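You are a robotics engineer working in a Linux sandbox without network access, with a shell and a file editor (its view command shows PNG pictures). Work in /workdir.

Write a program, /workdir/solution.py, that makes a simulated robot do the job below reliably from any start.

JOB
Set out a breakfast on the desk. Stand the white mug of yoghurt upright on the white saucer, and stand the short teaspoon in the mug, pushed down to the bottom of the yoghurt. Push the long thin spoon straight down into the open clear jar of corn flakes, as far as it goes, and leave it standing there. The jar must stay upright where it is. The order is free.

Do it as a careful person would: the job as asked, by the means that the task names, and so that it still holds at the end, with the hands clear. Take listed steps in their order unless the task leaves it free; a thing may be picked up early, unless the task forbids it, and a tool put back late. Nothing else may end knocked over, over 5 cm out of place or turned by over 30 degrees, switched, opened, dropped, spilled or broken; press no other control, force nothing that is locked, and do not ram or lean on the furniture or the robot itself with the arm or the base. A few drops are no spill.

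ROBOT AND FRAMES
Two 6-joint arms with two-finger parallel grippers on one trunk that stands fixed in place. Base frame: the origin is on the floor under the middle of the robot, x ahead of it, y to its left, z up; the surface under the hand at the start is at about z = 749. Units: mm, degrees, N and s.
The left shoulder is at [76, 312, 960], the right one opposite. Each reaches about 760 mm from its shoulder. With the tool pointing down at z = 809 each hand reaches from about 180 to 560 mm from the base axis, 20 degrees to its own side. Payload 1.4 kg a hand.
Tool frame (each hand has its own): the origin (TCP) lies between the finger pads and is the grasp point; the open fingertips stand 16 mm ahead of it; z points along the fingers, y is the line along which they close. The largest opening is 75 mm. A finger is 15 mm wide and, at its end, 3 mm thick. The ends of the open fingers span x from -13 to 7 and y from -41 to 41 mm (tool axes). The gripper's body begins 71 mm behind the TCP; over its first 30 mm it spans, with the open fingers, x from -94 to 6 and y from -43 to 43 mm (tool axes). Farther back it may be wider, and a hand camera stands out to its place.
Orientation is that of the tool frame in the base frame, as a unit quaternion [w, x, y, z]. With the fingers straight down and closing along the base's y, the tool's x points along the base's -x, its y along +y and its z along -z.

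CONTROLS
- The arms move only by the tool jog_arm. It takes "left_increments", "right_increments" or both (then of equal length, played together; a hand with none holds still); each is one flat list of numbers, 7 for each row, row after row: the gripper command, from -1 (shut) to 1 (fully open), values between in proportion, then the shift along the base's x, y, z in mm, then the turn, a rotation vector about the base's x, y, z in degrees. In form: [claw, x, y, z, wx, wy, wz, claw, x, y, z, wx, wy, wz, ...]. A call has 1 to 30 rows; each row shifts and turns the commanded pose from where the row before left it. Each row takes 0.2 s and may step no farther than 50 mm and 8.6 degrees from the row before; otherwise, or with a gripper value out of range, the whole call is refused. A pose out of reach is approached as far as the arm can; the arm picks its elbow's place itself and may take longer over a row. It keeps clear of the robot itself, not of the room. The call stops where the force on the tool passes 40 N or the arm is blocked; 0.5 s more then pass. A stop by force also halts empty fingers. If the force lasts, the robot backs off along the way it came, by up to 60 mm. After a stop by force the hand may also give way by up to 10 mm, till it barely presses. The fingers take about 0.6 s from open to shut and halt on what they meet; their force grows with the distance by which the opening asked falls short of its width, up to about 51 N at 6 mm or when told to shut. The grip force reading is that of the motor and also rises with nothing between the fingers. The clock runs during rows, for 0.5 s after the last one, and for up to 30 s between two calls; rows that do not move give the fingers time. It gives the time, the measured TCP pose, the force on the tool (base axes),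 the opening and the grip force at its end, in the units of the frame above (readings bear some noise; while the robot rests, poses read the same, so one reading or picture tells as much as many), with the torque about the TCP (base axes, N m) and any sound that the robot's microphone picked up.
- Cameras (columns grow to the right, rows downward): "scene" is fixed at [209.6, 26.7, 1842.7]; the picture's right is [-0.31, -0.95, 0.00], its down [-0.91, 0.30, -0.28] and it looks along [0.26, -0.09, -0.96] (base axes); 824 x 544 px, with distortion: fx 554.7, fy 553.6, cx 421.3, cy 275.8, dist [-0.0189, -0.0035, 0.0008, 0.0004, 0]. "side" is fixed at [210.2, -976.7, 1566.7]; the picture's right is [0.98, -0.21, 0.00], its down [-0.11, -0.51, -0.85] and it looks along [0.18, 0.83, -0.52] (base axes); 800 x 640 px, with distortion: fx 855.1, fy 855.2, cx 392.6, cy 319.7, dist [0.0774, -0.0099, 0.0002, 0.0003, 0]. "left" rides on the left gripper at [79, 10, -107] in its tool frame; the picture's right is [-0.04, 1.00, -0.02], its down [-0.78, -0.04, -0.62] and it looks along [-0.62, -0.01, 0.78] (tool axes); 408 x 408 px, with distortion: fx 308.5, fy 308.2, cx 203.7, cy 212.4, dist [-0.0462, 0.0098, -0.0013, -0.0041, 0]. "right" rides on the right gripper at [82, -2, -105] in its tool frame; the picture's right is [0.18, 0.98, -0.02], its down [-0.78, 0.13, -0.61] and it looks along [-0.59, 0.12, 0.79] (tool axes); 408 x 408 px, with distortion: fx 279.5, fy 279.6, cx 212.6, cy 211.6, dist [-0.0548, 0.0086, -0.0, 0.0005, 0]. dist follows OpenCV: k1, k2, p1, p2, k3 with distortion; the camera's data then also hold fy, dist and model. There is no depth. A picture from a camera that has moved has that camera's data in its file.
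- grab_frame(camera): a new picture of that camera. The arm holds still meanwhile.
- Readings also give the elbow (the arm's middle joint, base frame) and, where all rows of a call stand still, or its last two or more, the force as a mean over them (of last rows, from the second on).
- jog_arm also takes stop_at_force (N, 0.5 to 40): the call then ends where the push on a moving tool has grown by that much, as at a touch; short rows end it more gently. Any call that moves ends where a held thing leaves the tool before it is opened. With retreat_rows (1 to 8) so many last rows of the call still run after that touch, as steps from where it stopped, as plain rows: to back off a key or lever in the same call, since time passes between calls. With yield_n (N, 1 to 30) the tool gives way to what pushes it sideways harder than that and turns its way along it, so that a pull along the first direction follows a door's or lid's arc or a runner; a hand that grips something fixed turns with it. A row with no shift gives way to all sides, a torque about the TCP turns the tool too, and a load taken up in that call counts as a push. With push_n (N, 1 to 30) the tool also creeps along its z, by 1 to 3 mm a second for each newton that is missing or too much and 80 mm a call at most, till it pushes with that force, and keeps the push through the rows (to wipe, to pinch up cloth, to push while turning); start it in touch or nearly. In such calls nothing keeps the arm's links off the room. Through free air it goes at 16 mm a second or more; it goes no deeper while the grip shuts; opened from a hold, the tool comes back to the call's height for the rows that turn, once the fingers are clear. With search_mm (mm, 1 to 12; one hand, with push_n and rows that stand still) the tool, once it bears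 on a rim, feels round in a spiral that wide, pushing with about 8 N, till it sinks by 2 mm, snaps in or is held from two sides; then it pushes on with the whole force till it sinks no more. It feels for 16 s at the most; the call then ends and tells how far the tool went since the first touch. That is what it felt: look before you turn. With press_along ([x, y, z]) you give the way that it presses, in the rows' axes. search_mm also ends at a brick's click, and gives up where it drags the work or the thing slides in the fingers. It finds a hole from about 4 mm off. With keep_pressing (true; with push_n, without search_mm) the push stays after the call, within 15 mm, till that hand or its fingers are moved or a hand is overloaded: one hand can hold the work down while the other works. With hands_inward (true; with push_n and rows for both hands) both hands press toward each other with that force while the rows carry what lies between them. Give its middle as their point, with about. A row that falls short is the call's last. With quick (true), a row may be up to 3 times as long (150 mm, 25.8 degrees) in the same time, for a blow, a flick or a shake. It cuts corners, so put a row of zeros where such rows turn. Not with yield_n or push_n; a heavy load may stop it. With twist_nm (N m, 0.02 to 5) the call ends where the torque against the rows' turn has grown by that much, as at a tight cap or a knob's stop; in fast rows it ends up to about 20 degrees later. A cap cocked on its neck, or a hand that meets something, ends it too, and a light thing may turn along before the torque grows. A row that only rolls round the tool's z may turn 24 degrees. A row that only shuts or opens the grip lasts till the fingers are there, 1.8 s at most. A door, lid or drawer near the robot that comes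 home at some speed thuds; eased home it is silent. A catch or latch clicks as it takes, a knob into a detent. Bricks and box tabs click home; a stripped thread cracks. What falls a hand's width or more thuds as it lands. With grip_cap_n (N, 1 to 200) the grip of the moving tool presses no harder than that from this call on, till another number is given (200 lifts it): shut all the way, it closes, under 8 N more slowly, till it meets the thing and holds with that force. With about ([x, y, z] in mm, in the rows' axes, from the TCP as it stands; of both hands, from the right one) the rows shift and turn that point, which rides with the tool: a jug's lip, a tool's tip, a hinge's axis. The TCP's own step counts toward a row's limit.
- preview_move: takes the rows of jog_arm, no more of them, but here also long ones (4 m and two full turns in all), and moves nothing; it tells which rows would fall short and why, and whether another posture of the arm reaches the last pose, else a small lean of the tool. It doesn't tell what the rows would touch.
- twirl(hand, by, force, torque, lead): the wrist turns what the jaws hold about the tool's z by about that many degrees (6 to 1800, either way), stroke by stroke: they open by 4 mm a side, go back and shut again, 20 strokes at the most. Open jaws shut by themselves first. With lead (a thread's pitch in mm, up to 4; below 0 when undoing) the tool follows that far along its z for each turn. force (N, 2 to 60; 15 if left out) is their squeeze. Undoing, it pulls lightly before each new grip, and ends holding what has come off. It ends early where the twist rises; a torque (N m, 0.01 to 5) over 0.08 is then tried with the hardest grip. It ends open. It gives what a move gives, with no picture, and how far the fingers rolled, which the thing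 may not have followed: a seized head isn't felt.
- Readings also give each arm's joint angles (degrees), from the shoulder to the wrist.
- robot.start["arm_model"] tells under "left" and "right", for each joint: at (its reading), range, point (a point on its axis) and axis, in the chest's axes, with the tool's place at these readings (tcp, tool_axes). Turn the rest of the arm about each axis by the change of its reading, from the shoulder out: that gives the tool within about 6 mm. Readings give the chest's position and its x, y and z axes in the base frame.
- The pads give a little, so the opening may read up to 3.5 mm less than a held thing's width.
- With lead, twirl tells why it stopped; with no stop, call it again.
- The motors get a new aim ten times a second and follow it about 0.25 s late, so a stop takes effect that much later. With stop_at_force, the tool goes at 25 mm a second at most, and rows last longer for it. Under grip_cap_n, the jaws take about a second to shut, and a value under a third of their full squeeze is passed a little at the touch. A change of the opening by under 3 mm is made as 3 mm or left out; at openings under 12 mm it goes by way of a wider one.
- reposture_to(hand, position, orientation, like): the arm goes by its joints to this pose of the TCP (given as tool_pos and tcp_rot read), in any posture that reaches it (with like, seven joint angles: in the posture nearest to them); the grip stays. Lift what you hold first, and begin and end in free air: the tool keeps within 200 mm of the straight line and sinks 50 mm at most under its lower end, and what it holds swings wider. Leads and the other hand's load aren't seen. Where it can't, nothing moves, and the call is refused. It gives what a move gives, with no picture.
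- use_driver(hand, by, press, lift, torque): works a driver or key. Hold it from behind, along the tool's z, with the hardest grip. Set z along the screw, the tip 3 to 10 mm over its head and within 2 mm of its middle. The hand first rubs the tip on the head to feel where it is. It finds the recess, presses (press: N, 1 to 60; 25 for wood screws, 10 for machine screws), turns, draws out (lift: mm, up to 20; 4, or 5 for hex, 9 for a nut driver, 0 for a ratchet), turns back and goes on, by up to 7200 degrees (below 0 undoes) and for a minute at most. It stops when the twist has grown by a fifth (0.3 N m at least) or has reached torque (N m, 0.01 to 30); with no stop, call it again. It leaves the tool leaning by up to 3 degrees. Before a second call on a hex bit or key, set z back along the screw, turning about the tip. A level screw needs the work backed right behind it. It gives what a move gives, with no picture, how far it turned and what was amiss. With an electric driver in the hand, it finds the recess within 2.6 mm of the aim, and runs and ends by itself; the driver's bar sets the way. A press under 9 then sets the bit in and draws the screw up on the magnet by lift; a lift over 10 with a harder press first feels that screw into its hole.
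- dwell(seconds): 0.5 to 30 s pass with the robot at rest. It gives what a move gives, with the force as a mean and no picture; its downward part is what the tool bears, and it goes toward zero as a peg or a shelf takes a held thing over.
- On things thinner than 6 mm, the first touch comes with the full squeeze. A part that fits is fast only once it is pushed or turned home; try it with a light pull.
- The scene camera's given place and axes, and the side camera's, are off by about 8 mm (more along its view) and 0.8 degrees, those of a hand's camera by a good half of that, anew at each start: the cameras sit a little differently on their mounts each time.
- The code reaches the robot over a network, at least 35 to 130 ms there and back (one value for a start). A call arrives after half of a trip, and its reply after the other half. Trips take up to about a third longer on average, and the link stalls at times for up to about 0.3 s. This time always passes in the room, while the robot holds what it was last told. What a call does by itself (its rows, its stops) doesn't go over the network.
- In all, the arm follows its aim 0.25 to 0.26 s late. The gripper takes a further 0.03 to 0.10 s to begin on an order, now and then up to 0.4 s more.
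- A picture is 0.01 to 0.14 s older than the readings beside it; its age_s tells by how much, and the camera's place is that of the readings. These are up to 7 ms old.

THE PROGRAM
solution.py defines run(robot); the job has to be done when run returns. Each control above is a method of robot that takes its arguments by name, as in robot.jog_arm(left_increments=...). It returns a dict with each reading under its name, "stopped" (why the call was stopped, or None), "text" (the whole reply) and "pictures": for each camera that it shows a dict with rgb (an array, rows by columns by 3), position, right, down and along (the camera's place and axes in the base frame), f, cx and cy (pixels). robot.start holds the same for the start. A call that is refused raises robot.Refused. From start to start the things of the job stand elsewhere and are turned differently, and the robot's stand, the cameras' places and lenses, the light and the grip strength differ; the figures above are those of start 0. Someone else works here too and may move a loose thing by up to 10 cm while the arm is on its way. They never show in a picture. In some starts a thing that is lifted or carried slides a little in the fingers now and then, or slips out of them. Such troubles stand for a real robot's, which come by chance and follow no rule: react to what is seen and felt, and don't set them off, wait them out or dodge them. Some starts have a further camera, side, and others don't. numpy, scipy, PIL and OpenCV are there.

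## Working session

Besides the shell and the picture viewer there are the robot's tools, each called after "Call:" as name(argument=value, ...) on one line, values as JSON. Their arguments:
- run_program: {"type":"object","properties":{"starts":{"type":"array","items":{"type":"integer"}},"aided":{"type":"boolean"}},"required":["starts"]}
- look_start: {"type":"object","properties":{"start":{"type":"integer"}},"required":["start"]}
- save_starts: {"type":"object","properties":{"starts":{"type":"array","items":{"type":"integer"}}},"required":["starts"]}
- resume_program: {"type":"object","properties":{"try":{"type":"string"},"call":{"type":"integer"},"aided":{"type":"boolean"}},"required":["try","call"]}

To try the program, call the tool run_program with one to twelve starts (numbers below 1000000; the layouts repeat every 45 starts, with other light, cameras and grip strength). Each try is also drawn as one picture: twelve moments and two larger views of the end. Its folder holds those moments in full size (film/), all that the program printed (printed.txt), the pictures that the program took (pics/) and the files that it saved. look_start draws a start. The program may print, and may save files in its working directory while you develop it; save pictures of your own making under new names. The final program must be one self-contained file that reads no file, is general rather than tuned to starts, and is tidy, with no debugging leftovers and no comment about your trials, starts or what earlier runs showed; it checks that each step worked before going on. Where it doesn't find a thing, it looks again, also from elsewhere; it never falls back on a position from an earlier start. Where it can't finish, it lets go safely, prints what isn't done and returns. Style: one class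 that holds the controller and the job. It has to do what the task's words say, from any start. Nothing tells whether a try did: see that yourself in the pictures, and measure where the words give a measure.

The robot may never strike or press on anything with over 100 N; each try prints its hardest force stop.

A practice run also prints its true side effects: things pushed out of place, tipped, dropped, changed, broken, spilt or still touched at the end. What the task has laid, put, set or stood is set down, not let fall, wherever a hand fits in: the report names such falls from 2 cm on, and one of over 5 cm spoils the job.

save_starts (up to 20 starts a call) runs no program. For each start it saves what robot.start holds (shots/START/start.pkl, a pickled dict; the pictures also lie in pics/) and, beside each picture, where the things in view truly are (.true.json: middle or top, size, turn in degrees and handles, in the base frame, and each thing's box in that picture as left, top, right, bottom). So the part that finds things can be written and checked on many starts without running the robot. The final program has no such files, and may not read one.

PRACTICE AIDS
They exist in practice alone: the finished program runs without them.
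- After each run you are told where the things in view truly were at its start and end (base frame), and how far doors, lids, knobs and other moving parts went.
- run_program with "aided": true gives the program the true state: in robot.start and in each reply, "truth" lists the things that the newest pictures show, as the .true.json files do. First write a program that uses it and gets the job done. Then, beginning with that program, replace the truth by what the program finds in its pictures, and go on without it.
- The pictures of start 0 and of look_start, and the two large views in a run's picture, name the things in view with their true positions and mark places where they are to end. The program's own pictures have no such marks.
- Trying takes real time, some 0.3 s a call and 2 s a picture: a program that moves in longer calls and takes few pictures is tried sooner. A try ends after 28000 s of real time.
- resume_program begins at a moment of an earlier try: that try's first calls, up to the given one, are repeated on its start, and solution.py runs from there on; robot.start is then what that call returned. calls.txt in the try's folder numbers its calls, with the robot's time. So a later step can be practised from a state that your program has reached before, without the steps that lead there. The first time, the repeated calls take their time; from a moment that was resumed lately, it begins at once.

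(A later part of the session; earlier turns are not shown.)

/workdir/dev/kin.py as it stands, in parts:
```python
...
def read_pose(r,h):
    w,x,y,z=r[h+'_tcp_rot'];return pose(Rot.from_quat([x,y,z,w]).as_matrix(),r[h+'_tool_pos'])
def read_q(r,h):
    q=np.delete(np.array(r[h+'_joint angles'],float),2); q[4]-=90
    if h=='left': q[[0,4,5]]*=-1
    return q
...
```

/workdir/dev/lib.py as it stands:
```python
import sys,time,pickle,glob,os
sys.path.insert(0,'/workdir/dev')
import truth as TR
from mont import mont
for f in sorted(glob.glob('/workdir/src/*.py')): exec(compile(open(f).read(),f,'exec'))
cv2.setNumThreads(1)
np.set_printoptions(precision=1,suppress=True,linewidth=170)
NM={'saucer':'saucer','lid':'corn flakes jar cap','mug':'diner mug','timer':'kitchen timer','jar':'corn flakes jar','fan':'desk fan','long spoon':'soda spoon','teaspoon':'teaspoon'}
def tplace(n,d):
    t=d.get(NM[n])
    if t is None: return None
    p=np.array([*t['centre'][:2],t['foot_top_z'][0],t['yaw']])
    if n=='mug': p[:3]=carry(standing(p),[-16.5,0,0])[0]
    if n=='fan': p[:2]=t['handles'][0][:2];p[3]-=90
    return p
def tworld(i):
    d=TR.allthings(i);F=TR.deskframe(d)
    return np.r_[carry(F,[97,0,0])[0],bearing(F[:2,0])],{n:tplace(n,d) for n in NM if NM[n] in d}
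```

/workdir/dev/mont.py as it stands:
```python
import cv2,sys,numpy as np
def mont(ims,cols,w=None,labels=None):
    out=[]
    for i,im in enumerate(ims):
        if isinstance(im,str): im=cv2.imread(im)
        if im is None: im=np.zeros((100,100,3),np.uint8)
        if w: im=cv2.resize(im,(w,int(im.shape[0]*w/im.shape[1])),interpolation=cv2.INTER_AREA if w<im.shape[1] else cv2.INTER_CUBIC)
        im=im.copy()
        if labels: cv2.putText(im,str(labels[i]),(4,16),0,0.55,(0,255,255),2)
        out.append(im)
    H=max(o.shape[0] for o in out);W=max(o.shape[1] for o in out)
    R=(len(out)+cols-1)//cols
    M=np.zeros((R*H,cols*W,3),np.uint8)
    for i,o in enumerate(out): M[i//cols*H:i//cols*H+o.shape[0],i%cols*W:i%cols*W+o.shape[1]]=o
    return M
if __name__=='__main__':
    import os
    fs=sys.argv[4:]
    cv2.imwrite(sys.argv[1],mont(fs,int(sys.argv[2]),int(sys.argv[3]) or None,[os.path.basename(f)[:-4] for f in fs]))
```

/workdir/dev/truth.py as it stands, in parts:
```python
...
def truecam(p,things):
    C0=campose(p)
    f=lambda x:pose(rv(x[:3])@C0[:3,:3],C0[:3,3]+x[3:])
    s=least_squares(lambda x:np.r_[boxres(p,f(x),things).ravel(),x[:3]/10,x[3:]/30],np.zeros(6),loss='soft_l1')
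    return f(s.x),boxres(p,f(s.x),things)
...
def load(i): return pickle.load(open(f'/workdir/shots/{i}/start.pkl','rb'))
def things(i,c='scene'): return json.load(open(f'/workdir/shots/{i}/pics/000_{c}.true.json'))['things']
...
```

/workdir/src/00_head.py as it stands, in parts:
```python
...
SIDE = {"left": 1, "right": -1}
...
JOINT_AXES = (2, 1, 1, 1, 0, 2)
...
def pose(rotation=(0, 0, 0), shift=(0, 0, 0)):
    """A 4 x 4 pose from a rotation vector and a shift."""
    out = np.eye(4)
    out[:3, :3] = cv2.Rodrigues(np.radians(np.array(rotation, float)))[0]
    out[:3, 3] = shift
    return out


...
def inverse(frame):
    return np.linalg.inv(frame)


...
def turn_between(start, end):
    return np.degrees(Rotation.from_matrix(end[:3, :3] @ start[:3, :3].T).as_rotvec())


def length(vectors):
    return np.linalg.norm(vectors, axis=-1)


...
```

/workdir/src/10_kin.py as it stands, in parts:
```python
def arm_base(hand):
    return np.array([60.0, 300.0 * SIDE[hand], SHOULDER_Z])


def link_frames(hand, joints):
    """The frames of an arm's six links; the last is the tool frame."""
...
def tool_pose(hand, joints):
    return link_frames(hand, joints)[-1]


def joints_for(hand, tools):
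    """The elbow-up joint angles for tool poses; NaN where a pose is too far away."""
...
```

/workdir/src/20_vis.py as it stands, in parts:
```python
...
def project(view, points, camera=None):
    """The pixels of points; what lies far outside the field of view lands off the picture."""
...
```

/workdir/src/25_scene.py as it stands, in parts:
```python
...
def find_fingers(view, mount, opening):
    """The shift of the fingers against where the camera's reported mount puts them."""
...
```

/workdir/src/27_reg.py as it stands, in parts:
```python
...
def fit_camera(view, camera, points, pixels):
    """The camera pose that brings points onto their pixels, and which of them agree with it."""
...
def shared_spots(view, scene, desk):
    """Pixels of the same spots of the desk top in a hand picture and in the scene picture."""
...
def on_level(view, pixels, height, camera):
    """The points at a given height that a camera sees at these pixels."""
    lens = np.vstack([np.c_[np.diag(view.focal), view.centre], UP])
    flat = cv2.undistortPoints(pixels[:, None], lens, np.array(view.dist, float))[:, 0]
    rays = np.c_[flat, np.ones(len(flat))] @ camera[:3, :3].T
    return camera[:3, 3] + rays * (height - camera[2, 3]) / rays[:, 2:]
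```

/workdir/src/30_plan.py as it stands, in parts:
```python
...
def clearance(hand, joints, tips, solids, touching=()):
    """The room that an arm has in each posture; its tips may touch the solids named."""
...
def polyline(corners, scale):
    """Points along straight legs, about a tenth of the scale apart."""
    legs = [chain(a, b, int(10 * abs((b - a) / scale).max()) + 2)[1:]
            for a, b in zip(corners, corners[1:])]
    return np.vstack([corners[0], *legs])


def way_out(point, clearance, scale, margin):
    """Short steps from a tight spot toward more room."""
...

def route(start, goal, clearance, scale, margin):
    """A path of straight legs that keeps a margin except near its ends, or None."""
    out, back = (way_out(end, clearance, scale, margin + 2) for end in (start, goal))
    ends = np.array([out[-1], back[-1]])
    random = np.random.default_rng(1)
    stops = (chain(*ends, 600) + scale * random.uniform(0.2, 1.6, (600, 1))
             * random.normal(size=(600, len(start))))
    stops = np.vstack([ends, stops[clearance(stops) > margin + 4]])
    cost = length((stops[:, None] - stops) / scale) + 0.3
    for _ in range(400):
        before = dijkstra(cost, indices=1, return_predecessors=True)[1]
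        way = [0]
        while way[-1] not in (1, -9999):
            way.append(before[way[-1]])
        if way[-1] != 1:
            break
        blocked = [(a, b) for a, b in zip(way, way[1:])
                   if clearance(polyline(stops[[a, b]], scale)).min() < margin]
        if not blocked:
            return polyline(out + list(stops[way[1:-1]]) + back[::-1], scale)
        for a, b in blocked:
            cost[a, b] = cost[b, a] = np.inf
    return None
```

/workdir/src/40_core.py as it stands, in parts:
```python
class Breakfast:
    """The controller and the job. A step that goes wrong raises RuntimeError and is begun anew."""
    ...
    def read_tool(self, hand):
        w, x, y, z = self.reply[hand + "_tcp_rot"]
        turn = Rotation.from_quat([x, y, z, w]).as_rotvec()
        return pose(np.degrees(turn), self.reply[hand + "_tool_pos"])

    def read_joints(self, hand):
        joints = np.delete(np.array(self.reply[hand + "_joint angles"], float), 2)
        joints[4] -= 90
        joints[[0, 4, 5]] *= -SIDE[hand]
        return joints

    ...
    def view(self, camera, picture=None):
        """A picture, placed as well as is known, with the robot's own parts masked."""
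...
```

```bash
cd /workdir && python3 - <<'E'
s=open('src/30_plan.py').read()
a=s.index("def route(")
s=s[:a]+'''def route(start, goal, clearance, scale, margin):
    """A path that keeps a margin except near its ends, or None: two random trees, grown to meet."""
    def reach(first, last):
        leg = polyline([first, last], scale)
        clear = np.cumprod(clearance(leg) >= margin).sum()
        return last if clear == len(leg) else leg[int(0.7 * clear)]

    out, back = (way_out(end, clearance, scale, margin + 2) for end in (start, goal))
    if clearance(np.array([out[-1], back[-1]])).min() < margin:
        return None
    random, trees, target = np.random.default_rng(1), ([out[-1:]], [back[-1:]]), back[-1]
    for turn in range(500):
        for tree in trees[::(-1) ** turn]:
            path = tree[length((np.array([path[-1] for path in tree]) - target) / scale).argmin()]
            target = reach(path[-1], target)
            tree.append(path + [target])
        if trees[0][-1][-1] is trees[1][-1][-1]:
            break
        target = start + random.uniform() * (goal - start)
        target = target + scale * min(0.4 + turn / 40, 1.8) * random.normal(size=len(start))
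    else:
        return None
    path = polyline(trees[0][-1] + trees[1][-1][::-1], scale)
    for _ in range(40 * bool(turn)):
        first, last = np.sort(random.integers(len(path), size=2))
        leg = polyline(path[[first, last]], scale)
        if clearance(leg).min() >= margin:
            path = np.vstack([path[:first], leg, path[last + 1:]])
    return np.vstack([out, path, back[::-1]])

'''
open('src/30_plan.py','w').write(s)
E
cd dev; export OMP_NUM_THREADS=1 OPENBLAS_NUM_THREADS=1; cat > c1.py <<'E'
from lib import *
def one(a):
    f,i=a;L=pickle.load(open(f'../runs/{f}/log.pkl','rb'));s=L[0][1]
    B=Breakfast(SimpleNamespace(start=s));desk,T=tworld(i);desk[2]+=.3
    Ct,r=TR.truecam(s['pictures']['scene'],[t for t in TR.things(i) if t['name']!='kitchen timer'])
    if L[1][0]=='scene': B.reply=L[1][2];sc=B.view('scene',L[1][1]['pictures']['scene'])
    else: sc=B.view('scene',s['pictures']['scene'])
    sc.camera=Ct;out=[];txt=[f]
    for k,r,rep in L[1:]:
        if k=='jog': last=r
        if k not in SIDE: continue
        B.reply=rep if isinstance(rep,dict) else last;v=B.view(k,r['pictures'][k]);t0=time.time();m=shared_spots(v,sc,desk);q=B.read_joints(k)
        if m is None: txt.append(f'{k[0]} {q.astype(int)} none');continue
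        P=on_level(sc,m[1],desk[2],Ct);C=v.camera
        for _ in range(2): C=C@(lambda x:pose(x[:3],x[3:]))(least_squares(lambda x:(project(v,P,C@pose(x[:3],x[3:]))-m[0]).ravel(),np.zeros(6)).x)
        Tr=B.read_tool(k);M=inverse(Tr)@v.reported;sh,ft=find_fingers(v,M,B.reply[k+'_width']);Tt=C@inverse(M)@pose(shift=sh)
        txt.append(f'{k[0]} {q.astype(int)} n{len(P)} fing{sh}{ft:.2f} dq{joints_for(k,Tt)-q} tcp{Tt[:3,3]-Tr[:3,3]}')
        v.channels=v.hidden=None;out.append((k,q,Tr,v,M,sh,m,Tt))
    sc.channels=sc.hidden=None
    return txt,(i,sc,desk,out)
if __name__=='__main__':
    from multiprocessing import Pool
    R=Pool(2).map(one,[('008_start14',14),('008_start34',34),('005_start0',0),('005_start45',45)])
    for t,o in R[:2]: print('\n'.join(t))
    pickle.dump([o for t,o in R],open('cal.pkl','wb'))
E
python3 c1.py
```

```text
008_start14
l [ -1  -6 116  45 -15 -79] n18 fing[4.2 5.5 5.1]0.86 dq[ 0.5 -2.5  2.  -1.6 -0.5 -1.7] tcp[-1.8  4.4  4.7]
l [-27  24 113   1  36 -98] n134 fing[5.1 5.8 4.1]0.62 dq[-0.1 -1.7  1.6 -0.6 -1.4 -2.6] tcp[-0.3  2.7  3.4]
l [-29  56  56  34  40 -98] n105 fing[5.  5.8 2.6]0.76 dq[ 0.  -1.5  2.8 -1.9 -1.3 -2.7] tcp[ 2.   2.3 -0.1]
l [-57  47  50  77 -24 -83] n98 fing[5.  5.8 2.5]0.96 dq[-1.3  0.   0.3 -0.3 -1.9 -4.2] tcp[-2.1 -6.1 -0. ]
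l [-28  30  88  66 -41  -9] n22 fing[4.5 5.4 4. ]0.76 dq[-0.5 -1.2  0.3  0.1 -0.5 -3. ] tcp[-1.  -3.   4.9]
l [-33  33  88  55  13  84] none
l [-19  -8 121  44   4  88] n107 fing[4.8 5.9 2.8]0.94 dq[-0.4 -1.8  0.9 -0.3 -1.1 -2.9] tcp[-4.3  2.2  4. ]
l [-67  21 120   9 -40  75] n111 fing[4.7 5.7 3.7]0.77 dq[-0.8 -0.7  1.2 -0.7 -1.8 -3.1] tcp[-5.3  3.8  2.1]
l [-61  60  49  40 -40  83] n101 fing[4.7 5.9 3.3]0.57 dq[-0.7 -1.2  3.  -2.3 -1.4 -2.8] tcp[-7.   0.6 -0.9]
l [-61 -10 122  58 -26 -98] n104 fing[4.9 6.  2.8]0.92 dq[-2.6 -0.9  0.1  1.  -2.4 -5.2] tcp[-3.8 -2.7  4.8]
l [ 42  20 115  46  25 -63] n18 fing[5.  5.6 3.5]0.84 dq[ 2.2  2.5 -2.9  2.7  1.5  0.5] tcp[-0.6 11.5  1. ]
l [ 43  17 101  62  26  79] n111 fing[5.4 5.9 1.4]0.67 dq[ 1.6  0.4 -0.5  0.3  0.4 -0.4] tcp[-4.4  6.8 -0. ]
r [ -8   5 104  60 -32  -1] n197 fing[ 3.5 -2.9 -4.6]0.93 dq[-1.4 -1.   0.1  0.4 -1.   0.3] tcp[-0.6 -4.3  5.9]
r [26  8 91 67 14 38] n194 fing[ 3.6 -3.  -4.4]0.96 dq[-0.2 -0.8 -0.4  0.5 -0.8  1.6] tcp[-1.   1.7  5.6]
r [ 51  -6 124  57  36 -36] n192 fing[ 0.6 -4.8  1.3]0.53 dq[-0.7 -0.6  0.5 -1.2 -1.2  0.8] tcp[ 0.1  0.2 -3. ]
r [ 68  19 108  18  35 -98] n95 fing[ 4.4 -3.1 -4.2]0.54 dq[-0.2 -1.1  0.5  0.2 -1.3  1.5] tcp[-1.6 -2.1  1.5]
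r [ 25  23 115  -4   5 -86] n86 fing[ 3.9 -3.1 -3.9]0.97 dq[-0.5 -1.1  1.3 -0.9 -1.5  1.1] tcp[-2.9 -1.3  1.7]
r [ 10  36  68  68 -24 -45] n159 fing[ 4.2 -3.3 -5.5]0.87 dq[-0.7 -1.2  1.3 -0.8 -1.   0.8] tcp[-1.3 -2.2  3.7]
r [56 39 52 72  3 16] n155 fing[ 3.8 -3.4 -4.7]0.91 dq[ 0.1 -0.8  0.7 -0.5 -0.6  1.8] tcp[-3.   2.   3.3]
r [ 65  55  62  26  28 -51] n61 fing[ 4.1 -2.6 -4.1]0.47 dq[-0.  -0.9  1.9 -1.5 -0.9  1.5] tcp[-2.6 -0.7 -2.9]
r [67 32 86 20  7 95] n112 fing[ 3.7 -3.2 -4.7]0.87 dq[ 0.6 -0.  -0.4  0.6  0.3  1.9] tcp[-4.8  2.9  2.1]
r [21 51 45 72  3 98] n97 fing[ 4.2 -2.9 -4.7]0.89 dq[ 0.1 -0.3  0.2 -0.3 -0.1  1.6] tcp[1.8 1.2 1.5]
r [  0  48  82  25 -34  80] n54 fing[ 4.  -3.1 -4.2]0.63 dq[-0.5 -0.8  1.1 -0.5 -0.7  1. ] tcp[-0.9 -3.2  3.9]
r [  2   8 123  14 -23  94] n122 fing[ 3.7 -3.  -3.8]0.66 dq[-0.6 -1.3  0.4  0.6 -0.3  0.9] tcp[-1.4 -3.2  6. ]
008_start34
l [ 49   0 113  70  30  69] n164 fing[ 1.9 -1.3 -3.2]0.69 dq[-1.7  1.  -0.1 -0.1 -1.1 -4.3] tcp[ 1.2 -6.4 -3.3]
l [ 43  20 114  46  26 -62] n38 fing[ 1.9 -1.1 -3.3]0.77 dq[-1.4  0.9 -1.   1.5 -1.5 -4.1] tcp[ 2.9 -4.2 -3. ]
l [ 50  45  69  77  32 -23] none
l [-11  20  80  67  33  -9] n226 fing[ 2.2 -1.1 -3.8]0.86 dq[-0.2  1.5 -1.9  2.1 -2.8 -3. ] tcp[ 1.3  3.  -3.3]
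l [ -2  -5 116  45 -15 -79] n63 fing[ 2.5 -1.1 -4.4]0.74 dq[-1.9  0.9  0.1  0.7 -3.4 -3.8] tcp[-0.2 -1.4 -5.4]
l [-26  23 113   1  36 -98] n177 fing[ 1.9 -1.1 -2.9]0.64 dq[ 0.2  1.2 -1.7  3.3 -2.4 -1.8] tcp[  7.1   4.  -10.2]
l [-28  61  57  14  27 -89] n119 fing[ 1.8 -1.  -2.6]0.91 dq[ 0.2  1.9 -3.3  4.  -2.3 -2. ] tcp[  6.7   4.7 -11. ]
l [-45  46  87  76 -41   7] n64 fing[ 1.5 -1.2 -2.1]0.73 dq[ 0.7  0.9 -1.2  0.7 -3.1 -2.4] tcp[8.3 3.9 3.3]
l [-51  63  45  61 -27  91] none
l [-62  35 105   1 -33  59] n133 fing[ 1.9 -1.  -2.8]0.76 dq[ 0.4  1.2  0.1  0.  -2.5 -1.2] tcp[ 3.6 10.1 -6.5]
l [ -8  10 119  43 -29  97] n27 fing[ 2.3 -0.9 -4.1]0.71 dq[-1.9  1.8 -0.9  1.  -3.3 -4.1] tcp[-0.5 -3.4  1. ]
l [-58   1 101  67 -26 -61] n211 fing[ 2.  -1.3 -3.5]0.97 dq[ 0.1  1.  -0.1  1.1 -3.1 -2.4] tcp[ 6.7  6.5 -2.3]
r [  7   3 122  26  -3 -13] n142 fing[-2.3  2.5  1.7]0.97 dq[-0.3  0.9 -1.2  1.6 -0.6  0.8] tcp[-0.8  0.7 -1. ]
r [  5   0 122  15 -19  91] n187 fing[ 1.   0.3 -4.4]0.68 dq[ 0.1 -0.3 -0.5  2.6  0.   1.1] tcp[-5.2  0.4 -0.8]
r [ 53  -7 118  35  12  82] n162 fing[-2.8  2.9  1.5]0.90 dq[-1.1  0.8 -0.5  1.4 -0.3  0. ] tcp[ 3.3 -5.9 -4.9]
r [ 53  -7 123  49  25 -34] n132 fing[-3.2  2.6  3.4]0.86 dq[-1.5  0.5  0.2 -0.2 -0.6 -0.5] tcp[ 2.8 -5.2 -4.4]
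r [66 24 92 76 38 11] n228 fing[ 0.1  3.3 -2.4]0.50 dq[-0.5  0.2 -0.6  1.5  0.   0.7] tcp[ 0.6 -3.9  2.8]
r [66 37 57 50  7 86] n113 fing[-3.   2.8  2.7]0.81 dq[-1.1  1.9 -2.4  3.  -0.2  0. ] tcp[ 8.  -5.8 -9.5]
r [ 36  55  76  11 -38  82] n51 fing[-2.3  0.6 -7.7]0.35 dq[-1.3 -0.1 -1.   4.5 -0.4 -0.9] tcp[  2.8 -12.5  -0.6]
r [  9  57  48  74 -33  87] n55 fing[-2.6  3.   1.2]0.87 dq[-0.1  4.6 -9.   6.6  0.3  0.7] tcp[ 4.2 -1.1  0.4]
r [ 12  32  81  61   3 -32] n119 fing[-2.5  2.8  1.4]0.90 dq[-0.5  1.3 -2.2  2.1 -0.6  0.6] tcp[-0.4 -1.4  0.3]
r [ 33  54  43  59  -9 -96] n105 fing[-2.4  2.8  1.9]0.95 dq[-0.8  2.3 -3.7  3.5 -0.9  0.5] tcp[ 0.7 -7.2 -6.6]
r [ 65  56  62  27  28 -52] n59 fing[ 1.8  4.2 -5.7]0.44 dq[-1.  -1.8  3.2  0.1 -1.2 -0.4] tcp[  1.9 -14.   -3.6]
r [ 40  35 101  -1  22 -97] n59 fing[-2.3  3.   1.3]0.49 dq[-0.5  1.  -0.6  1.1 -0.8  0.6] tcp[ 0.3 -2.2 -9.6]
```

```bash
cd /workdir/dev; export OMP_NUM_THREADS=1 OPENBLAS_NUM_THREADS=1; cat > c2.py <<'E'
from lib import *
D=pickle.load(open('cal.pkl','rb'))
def basis(h,q):
    F=link_frames(h,q);p=F[-1][:3,3];R=F[-1][:3,:3]
    tw=lambda a,o:np.r_[a,np.radians(np.cross(a,p-o))]
    J=np.array([tw(F[k][:3,JOINT_AXES[k]],F[min(k,4)][:3,3]) for k in range(6)]);I=np.eye(3)
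    return dict(off=J*np.array([1,1,1,1.5,2,4])[:,None],
      scale=J*((q-[0,25,90,45,0,0])/60)[:,None]*.4, sag=J[1:4]*J[1:4,5:]/8*.7,
      btilt=np.array([tw(a,arm_base(h)) for a in I])*.7, bshift=np.c_[0*I,I]*3,
      eyer=np.c_[R.T,0*I]*.6, eyet=np.c_[0*I,R.T]*1.5,
      len=np.vstack([np.c_[0*I,F[k][:3,:3].T] for k in range(5)])*1.,
      twist=np.array([tw(F[k][:3,j],F[k][:3,3]) for k in range(5) for j in range(3)])*.3,
      rot=np.c_[I,0*I]*1.)
G=[]
for i,sc,desk,out in D:
  for h in SIDE:
    O=[o for o in out if o[0]==h and len(o[6][0])>45]
    if len(O)<5: continue
    sh=np.median([o[5] for o in O],0);Y=[];Q=[]
    for k,q,Tr,v,M,s1,m,Tt in O:
        Tt=Tt@pose(shift=sh-s1);Y.append(np.r_[turn_between(Tr,Tt),Tt[:3,3]-Tr[:3,3]]);Q.append(q)
    G.append((i,h,np.array(Q),np.array(Y)))
N=np.array([.15,.15,.15,.7,.7,.7])
def loo(keys,show=False):
    E=[];ll=0
    for i,h,Q,Y in G:
        A=np.array([np.vstack([basis(h,q)[k] for k in keys]).T/N[:,None] for q in Q]);y=Y/N
        for j in range(len(Q)):
            a=np.delete(A,j,0).reshape(-1,A.shape[2]);x=np.linalg.solve(a.T@a+np.eye(a.shape[1]),a.T@np.delete(y,j,0).ravel());E.append((A[j]@x-y[j])*N)
        a=A.reshape(-1,A.shape[2]);K=a@a.T+np.eye(len(a));ll+=y.ravel()@np.linalg.solve(K,y.ravel())+np.linalg.slogdet(K)[1]
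        if show: print(i,h,a.T@np.linalg.solve(K,y.ravel()))
    print(' '.join(keys),np.sqrt(np.mean(np.square(E),0)).round(2).tolist(),round(ll))
b=['off','eyer','eyet']
for e in ([],['btilt'],['bshift'],['rot'],['sag'],['scale'],['len'],['twist'],['btilt','bshift'],['btilt','bshift','sag'],['btilt','bshift','scale'],['btilt','bshift','len'],['btilt','bshift','twist'],['btilt','bshift','rot'],['btilt','bshift','sag','scale','len','twist']): loo(b+e)
loo(b+['btilt','bshift','sag'],True)
E
python3 c2.py
```

```text
off eyer eyet [0.38, 0.38, 0.23, 2.15, 2.66, 1.68] 2447
off eyer eyet btilt [0.27, 0.25, 0.21, 2.05, 2.59, 1.61] 2072
off eyer eyet bshift [0.37, 0.35, 0.24, 1.44, 1.49, 1.3] 1615
off eyer eyet rot [0.29, 0.25, 0.22, 2.07, 2.69, 1.62] 2076
off eyer eyet sag [0.38, 0.4, 0.21, 2.16, 2.63, 1.41] 2177
off eyer eyet scale [0.4, 0.35, 0.33, 1.85, 1.95, 1.42] 1877
off eyer eyet len [0.37, 0.42, 0.22, 2.07, 2.89, 1.43] 2120
off eyer eyet twist [0.42, 0.41, 0.25, 2.16, 2.59, 1.84] 2206
off eyer eyet btilt bshift [0.26, 0.2, 0.2, 1.18, 1.44, 1.18] 1223
off eyer eyet btilt bshift sag [0.23, 0.19, 0.19, 1.18, 1.66, 1.05] 1135
off eyer eyet btilt bshift scale [0.26, 0.2, 0.2, 1.1, 1.44, 1.15] 1142
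off eyer eyet btilt bshift len [0.26, 0.21, 0.2, 1.03, 1.35, 1.21] 1161
off eyer eyet btilt bshift twist [0.27, 0.21, 0.23, 1.25, 1.32, 1.23] 1193
off eyer eyet btilt bshift rot [0.26, 0.21, 0.21, 1.25, 1.51, 1.21] 1228
off eyer eyet btilt bshift sag scale len twist [0.26, 0.22, 0.23, 1.13, 1.28, 1.11] 1098
14 left [-0.1  0.8  0.5 -1.  -0.4 -0.7  0.1 -0.5 -0.   0.2 -0.2 -2.8 -0.4 -1.5 -0.1 -1.5  0.6  0.  -0.7  0.5 -1. ]
14 right [-0.2 -0.1 -0.2 -0.6 -0.4  0.3  0.1 -0.7  0.   0.5  0.1 -0.8 -0.1  0.1 -0.1 -1.4 -0.8  1.4 -0.9 -0.1  0.3]
34 left [-0.3  0.2  0.9  0.8 -1.  -0.7  0.  -0.4 -0.2 -0.   0.3 -1.6  0.5 -1.5 -0.2  3.4 -0.2 -1.1 -0.1 -0.4 -1.4]
34 right [-0.1 -0.6  0.5  1.  -0.3  0.2  0.3 -0.7 -0.  -0.3  0.3 -0.8 -0.1 -0.5 -0.1  2.7  0.3 -0.5 -1.1  0.1 -0.9]
0 right [-0.3  0.6  1.2 -1.1 -0.3  1.2 -0.  -0.5  0.2  0.2 -0.2 -1.6  0.3 -2.  -0.2 -0.5 -0.8  0.2 -0.5  0.7 -1.4]
45 right [-0.3  0.3  1.3 -1.  -0.3  1.4  0.  -0.2  0.2  0.6  0.  -2.1 -0.2 -1.5 -0.2 -0.8 -0.   0.1 -0.4  1.1 -1.6]
off eyer eyet btilt bshift sag [0.23, 0.19, 0.19, 1.18, 1.66, 1.05] 1135
```

```bash
cd /workdir/dev; export OMP_NUM_THREADS=1 OPENBLAS_NUM_THREADS=1; python3 - <<'E'
from lib import *
print(np.array([TR.load(i)['chest position'] for i in (14,34,20,2)]).ravel(),np.array([length(TR.read_pose(TR.load(i),h)[:3,3]-tool_pose(h,TR.read_q(TR.load(i),h))[:3,3]) for i in (14,34,20,2) for h in SIDE]))
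exec(open('c2.py').read().split('G=[]')[0])
def data(dz,tilt):
  G=[]
  for i,sc,desk,out in D:
    C0=sc.camera if tilt is None else sc.reported@pose(tilt);z=desk[2]+dz
    for h in SIDE:
        O=[o for o in out if o[0]==h and len(o[6][0])>45]
        if len(O)<5: continue
        sh=np.median([o[5] for o in O],0);Y=[];Q=[];Z=[]
        for k,q,Tr,v,M,s1,m,T0 in O:
            C=fit_camera(v,T0@pose(shift=-s1)@M,on_level(sc,m[1],z,C0),m[0])[0]
            Tt=C@inverse(M)@pose(shift=sh);Y.append(np.r_[turn_between(Tr,Tt),Tt[:3,3]-Tr[:3,3]]);Q.append(q);Z.append(Tt[2,3]-dz-(T0@pose(shift=sh-s1))[2,3])
        G.append((i,h,np.array(Q),np.array(Y),np.array(Z)))
  return G
N=np.array([.2,.2,.2,1,1,1]);rnd=np.random.default_rng(0)
def B(h,q,keys):
    b=basis(h,q);b['zoom']=np.r_[0,0,0,tool_pose(h,q)[:3,3]-[450,0,750]][None]*.012;b['bshift']=b['bshift']*5
    return np.vstack([b[k] for k in keys])
for tag,G in (('true',data(0,None)),('rep',data(0,(0,0,0))),('rep+8',data(8,(0,0,0))),('bad',data(-8,(.8,.8,0)))):
  print(tag,'height bias rms',np.sqrt(np.mean(np.concatenate([g[4] for g in G])**2)).round(2))
  for keys in ('off eyer eyet btilt bshift zoom','off eyer eyet btilt bshift zoom sag scale'):
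    for n in (1,3,6):
        E=[]
        for i,h,Q,Y,Z in G:
            A=np.array([B(h,q,keys.split()).T/N[:,None] for q in Q]);y=Y/N
            for _ in range(20):
                p=rnd.permutation(len(Q));a=A[p[:n]].reshape(-1,A.shape[2]);x=np.linalg.solve(a.T@a+np.eye(a.shape[1]),a.T@y[p[:n]].ravel());E+=list((A[p[n:]]@x-y[p[n:]])*N)
        print('  ',len(keys.split()),n,np.sqrt(np.mean(np.square(E),0)).round(2).tolist(),end='')
    print()
E
```

```text
[  0.1   0.1 960.1   0.1   0.  960.    0.2  -0.  960.    0.   -0.  960.2] [0.4 0.3 0.3 0.2 0.5 0.4 0.2 0.2]
true height bias rms 0.08
   6 1 [0.59, 0.55, 0.33, 2.24, 2.77, 2.57]   6 3 [0.37, 0.31, 0.24, 1.69, 2.02, 1.67]   6 6 [0.27, 0.21, 0.19, 1.39, 1.48, 1.09]
   8 1 [0.57, 0.52, 0.33, 2.34, 2.72, 2.68]   8 3 [0.35, 0.32, 0.27, 1.82, 2.01, 1.46]   8 6 [0.26, 0.2, 0.21, 1.33, 1.49, 1.06]
rep height bias rms 2.7
   6 1 [0.59, 0.63, 0.32, 3.32, 3.54, 2.41]   6 3 [0.34, 0.3, 0.22, 1.73, 2.09, 1.55]   6 6 [0.26, 0.22, 0.18, 1.1, 1.35, 1.15]
   8 1 [0.54, 0.64, 0.33, 3.47, 3.25, 2.55]   8 3 [0.36, 0.32, 0.25, 1.68, 2.04, 1.44]   8 6 [0.25, 0.21, 0.19, 1.13, 1.42, 1.09]
rep+8 height bias rms 4.12
   6 1 [0.6, 0.68, 0.34, 4.0, 4.38, 2.47]   6 3 [0.41, 0.35, 0.24, 1.73, 2.02, 1.68]   6 6 [0.28, 0.22, 0.17, 1.16, 1.33, 1.2]
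   8 1 [0.63, 0.64, 0.35, 3.71, 4.67, 2.77]   8 3 [0.35, 0.34, 0.26, 1.69, 2.07, 1.5]   8 6 [0.27, 0.21, 0.2, 1.13, 1.42, 1.14]
bad height bias rms 3.11
   6 1 [0.67, 0.69, 0.4, 3.16, 3.47, 3.51]   6 3 [0.35, 0.34, 0.26, 1.87, 2.39, 1.99]   6 6 [0.26, 0.23, 0.21, 1.44, 1.66, 1.48]
   8 1 [0.63, 0.7, 0.41, 3.35, 3.61, 3.39]   8 3 [0.38, 0.35, 0.29, 1.89, 2.36, 1.85]   8 6 [0.28, 0.24, 0.24, 1.32, 1.62, 1.38]
```

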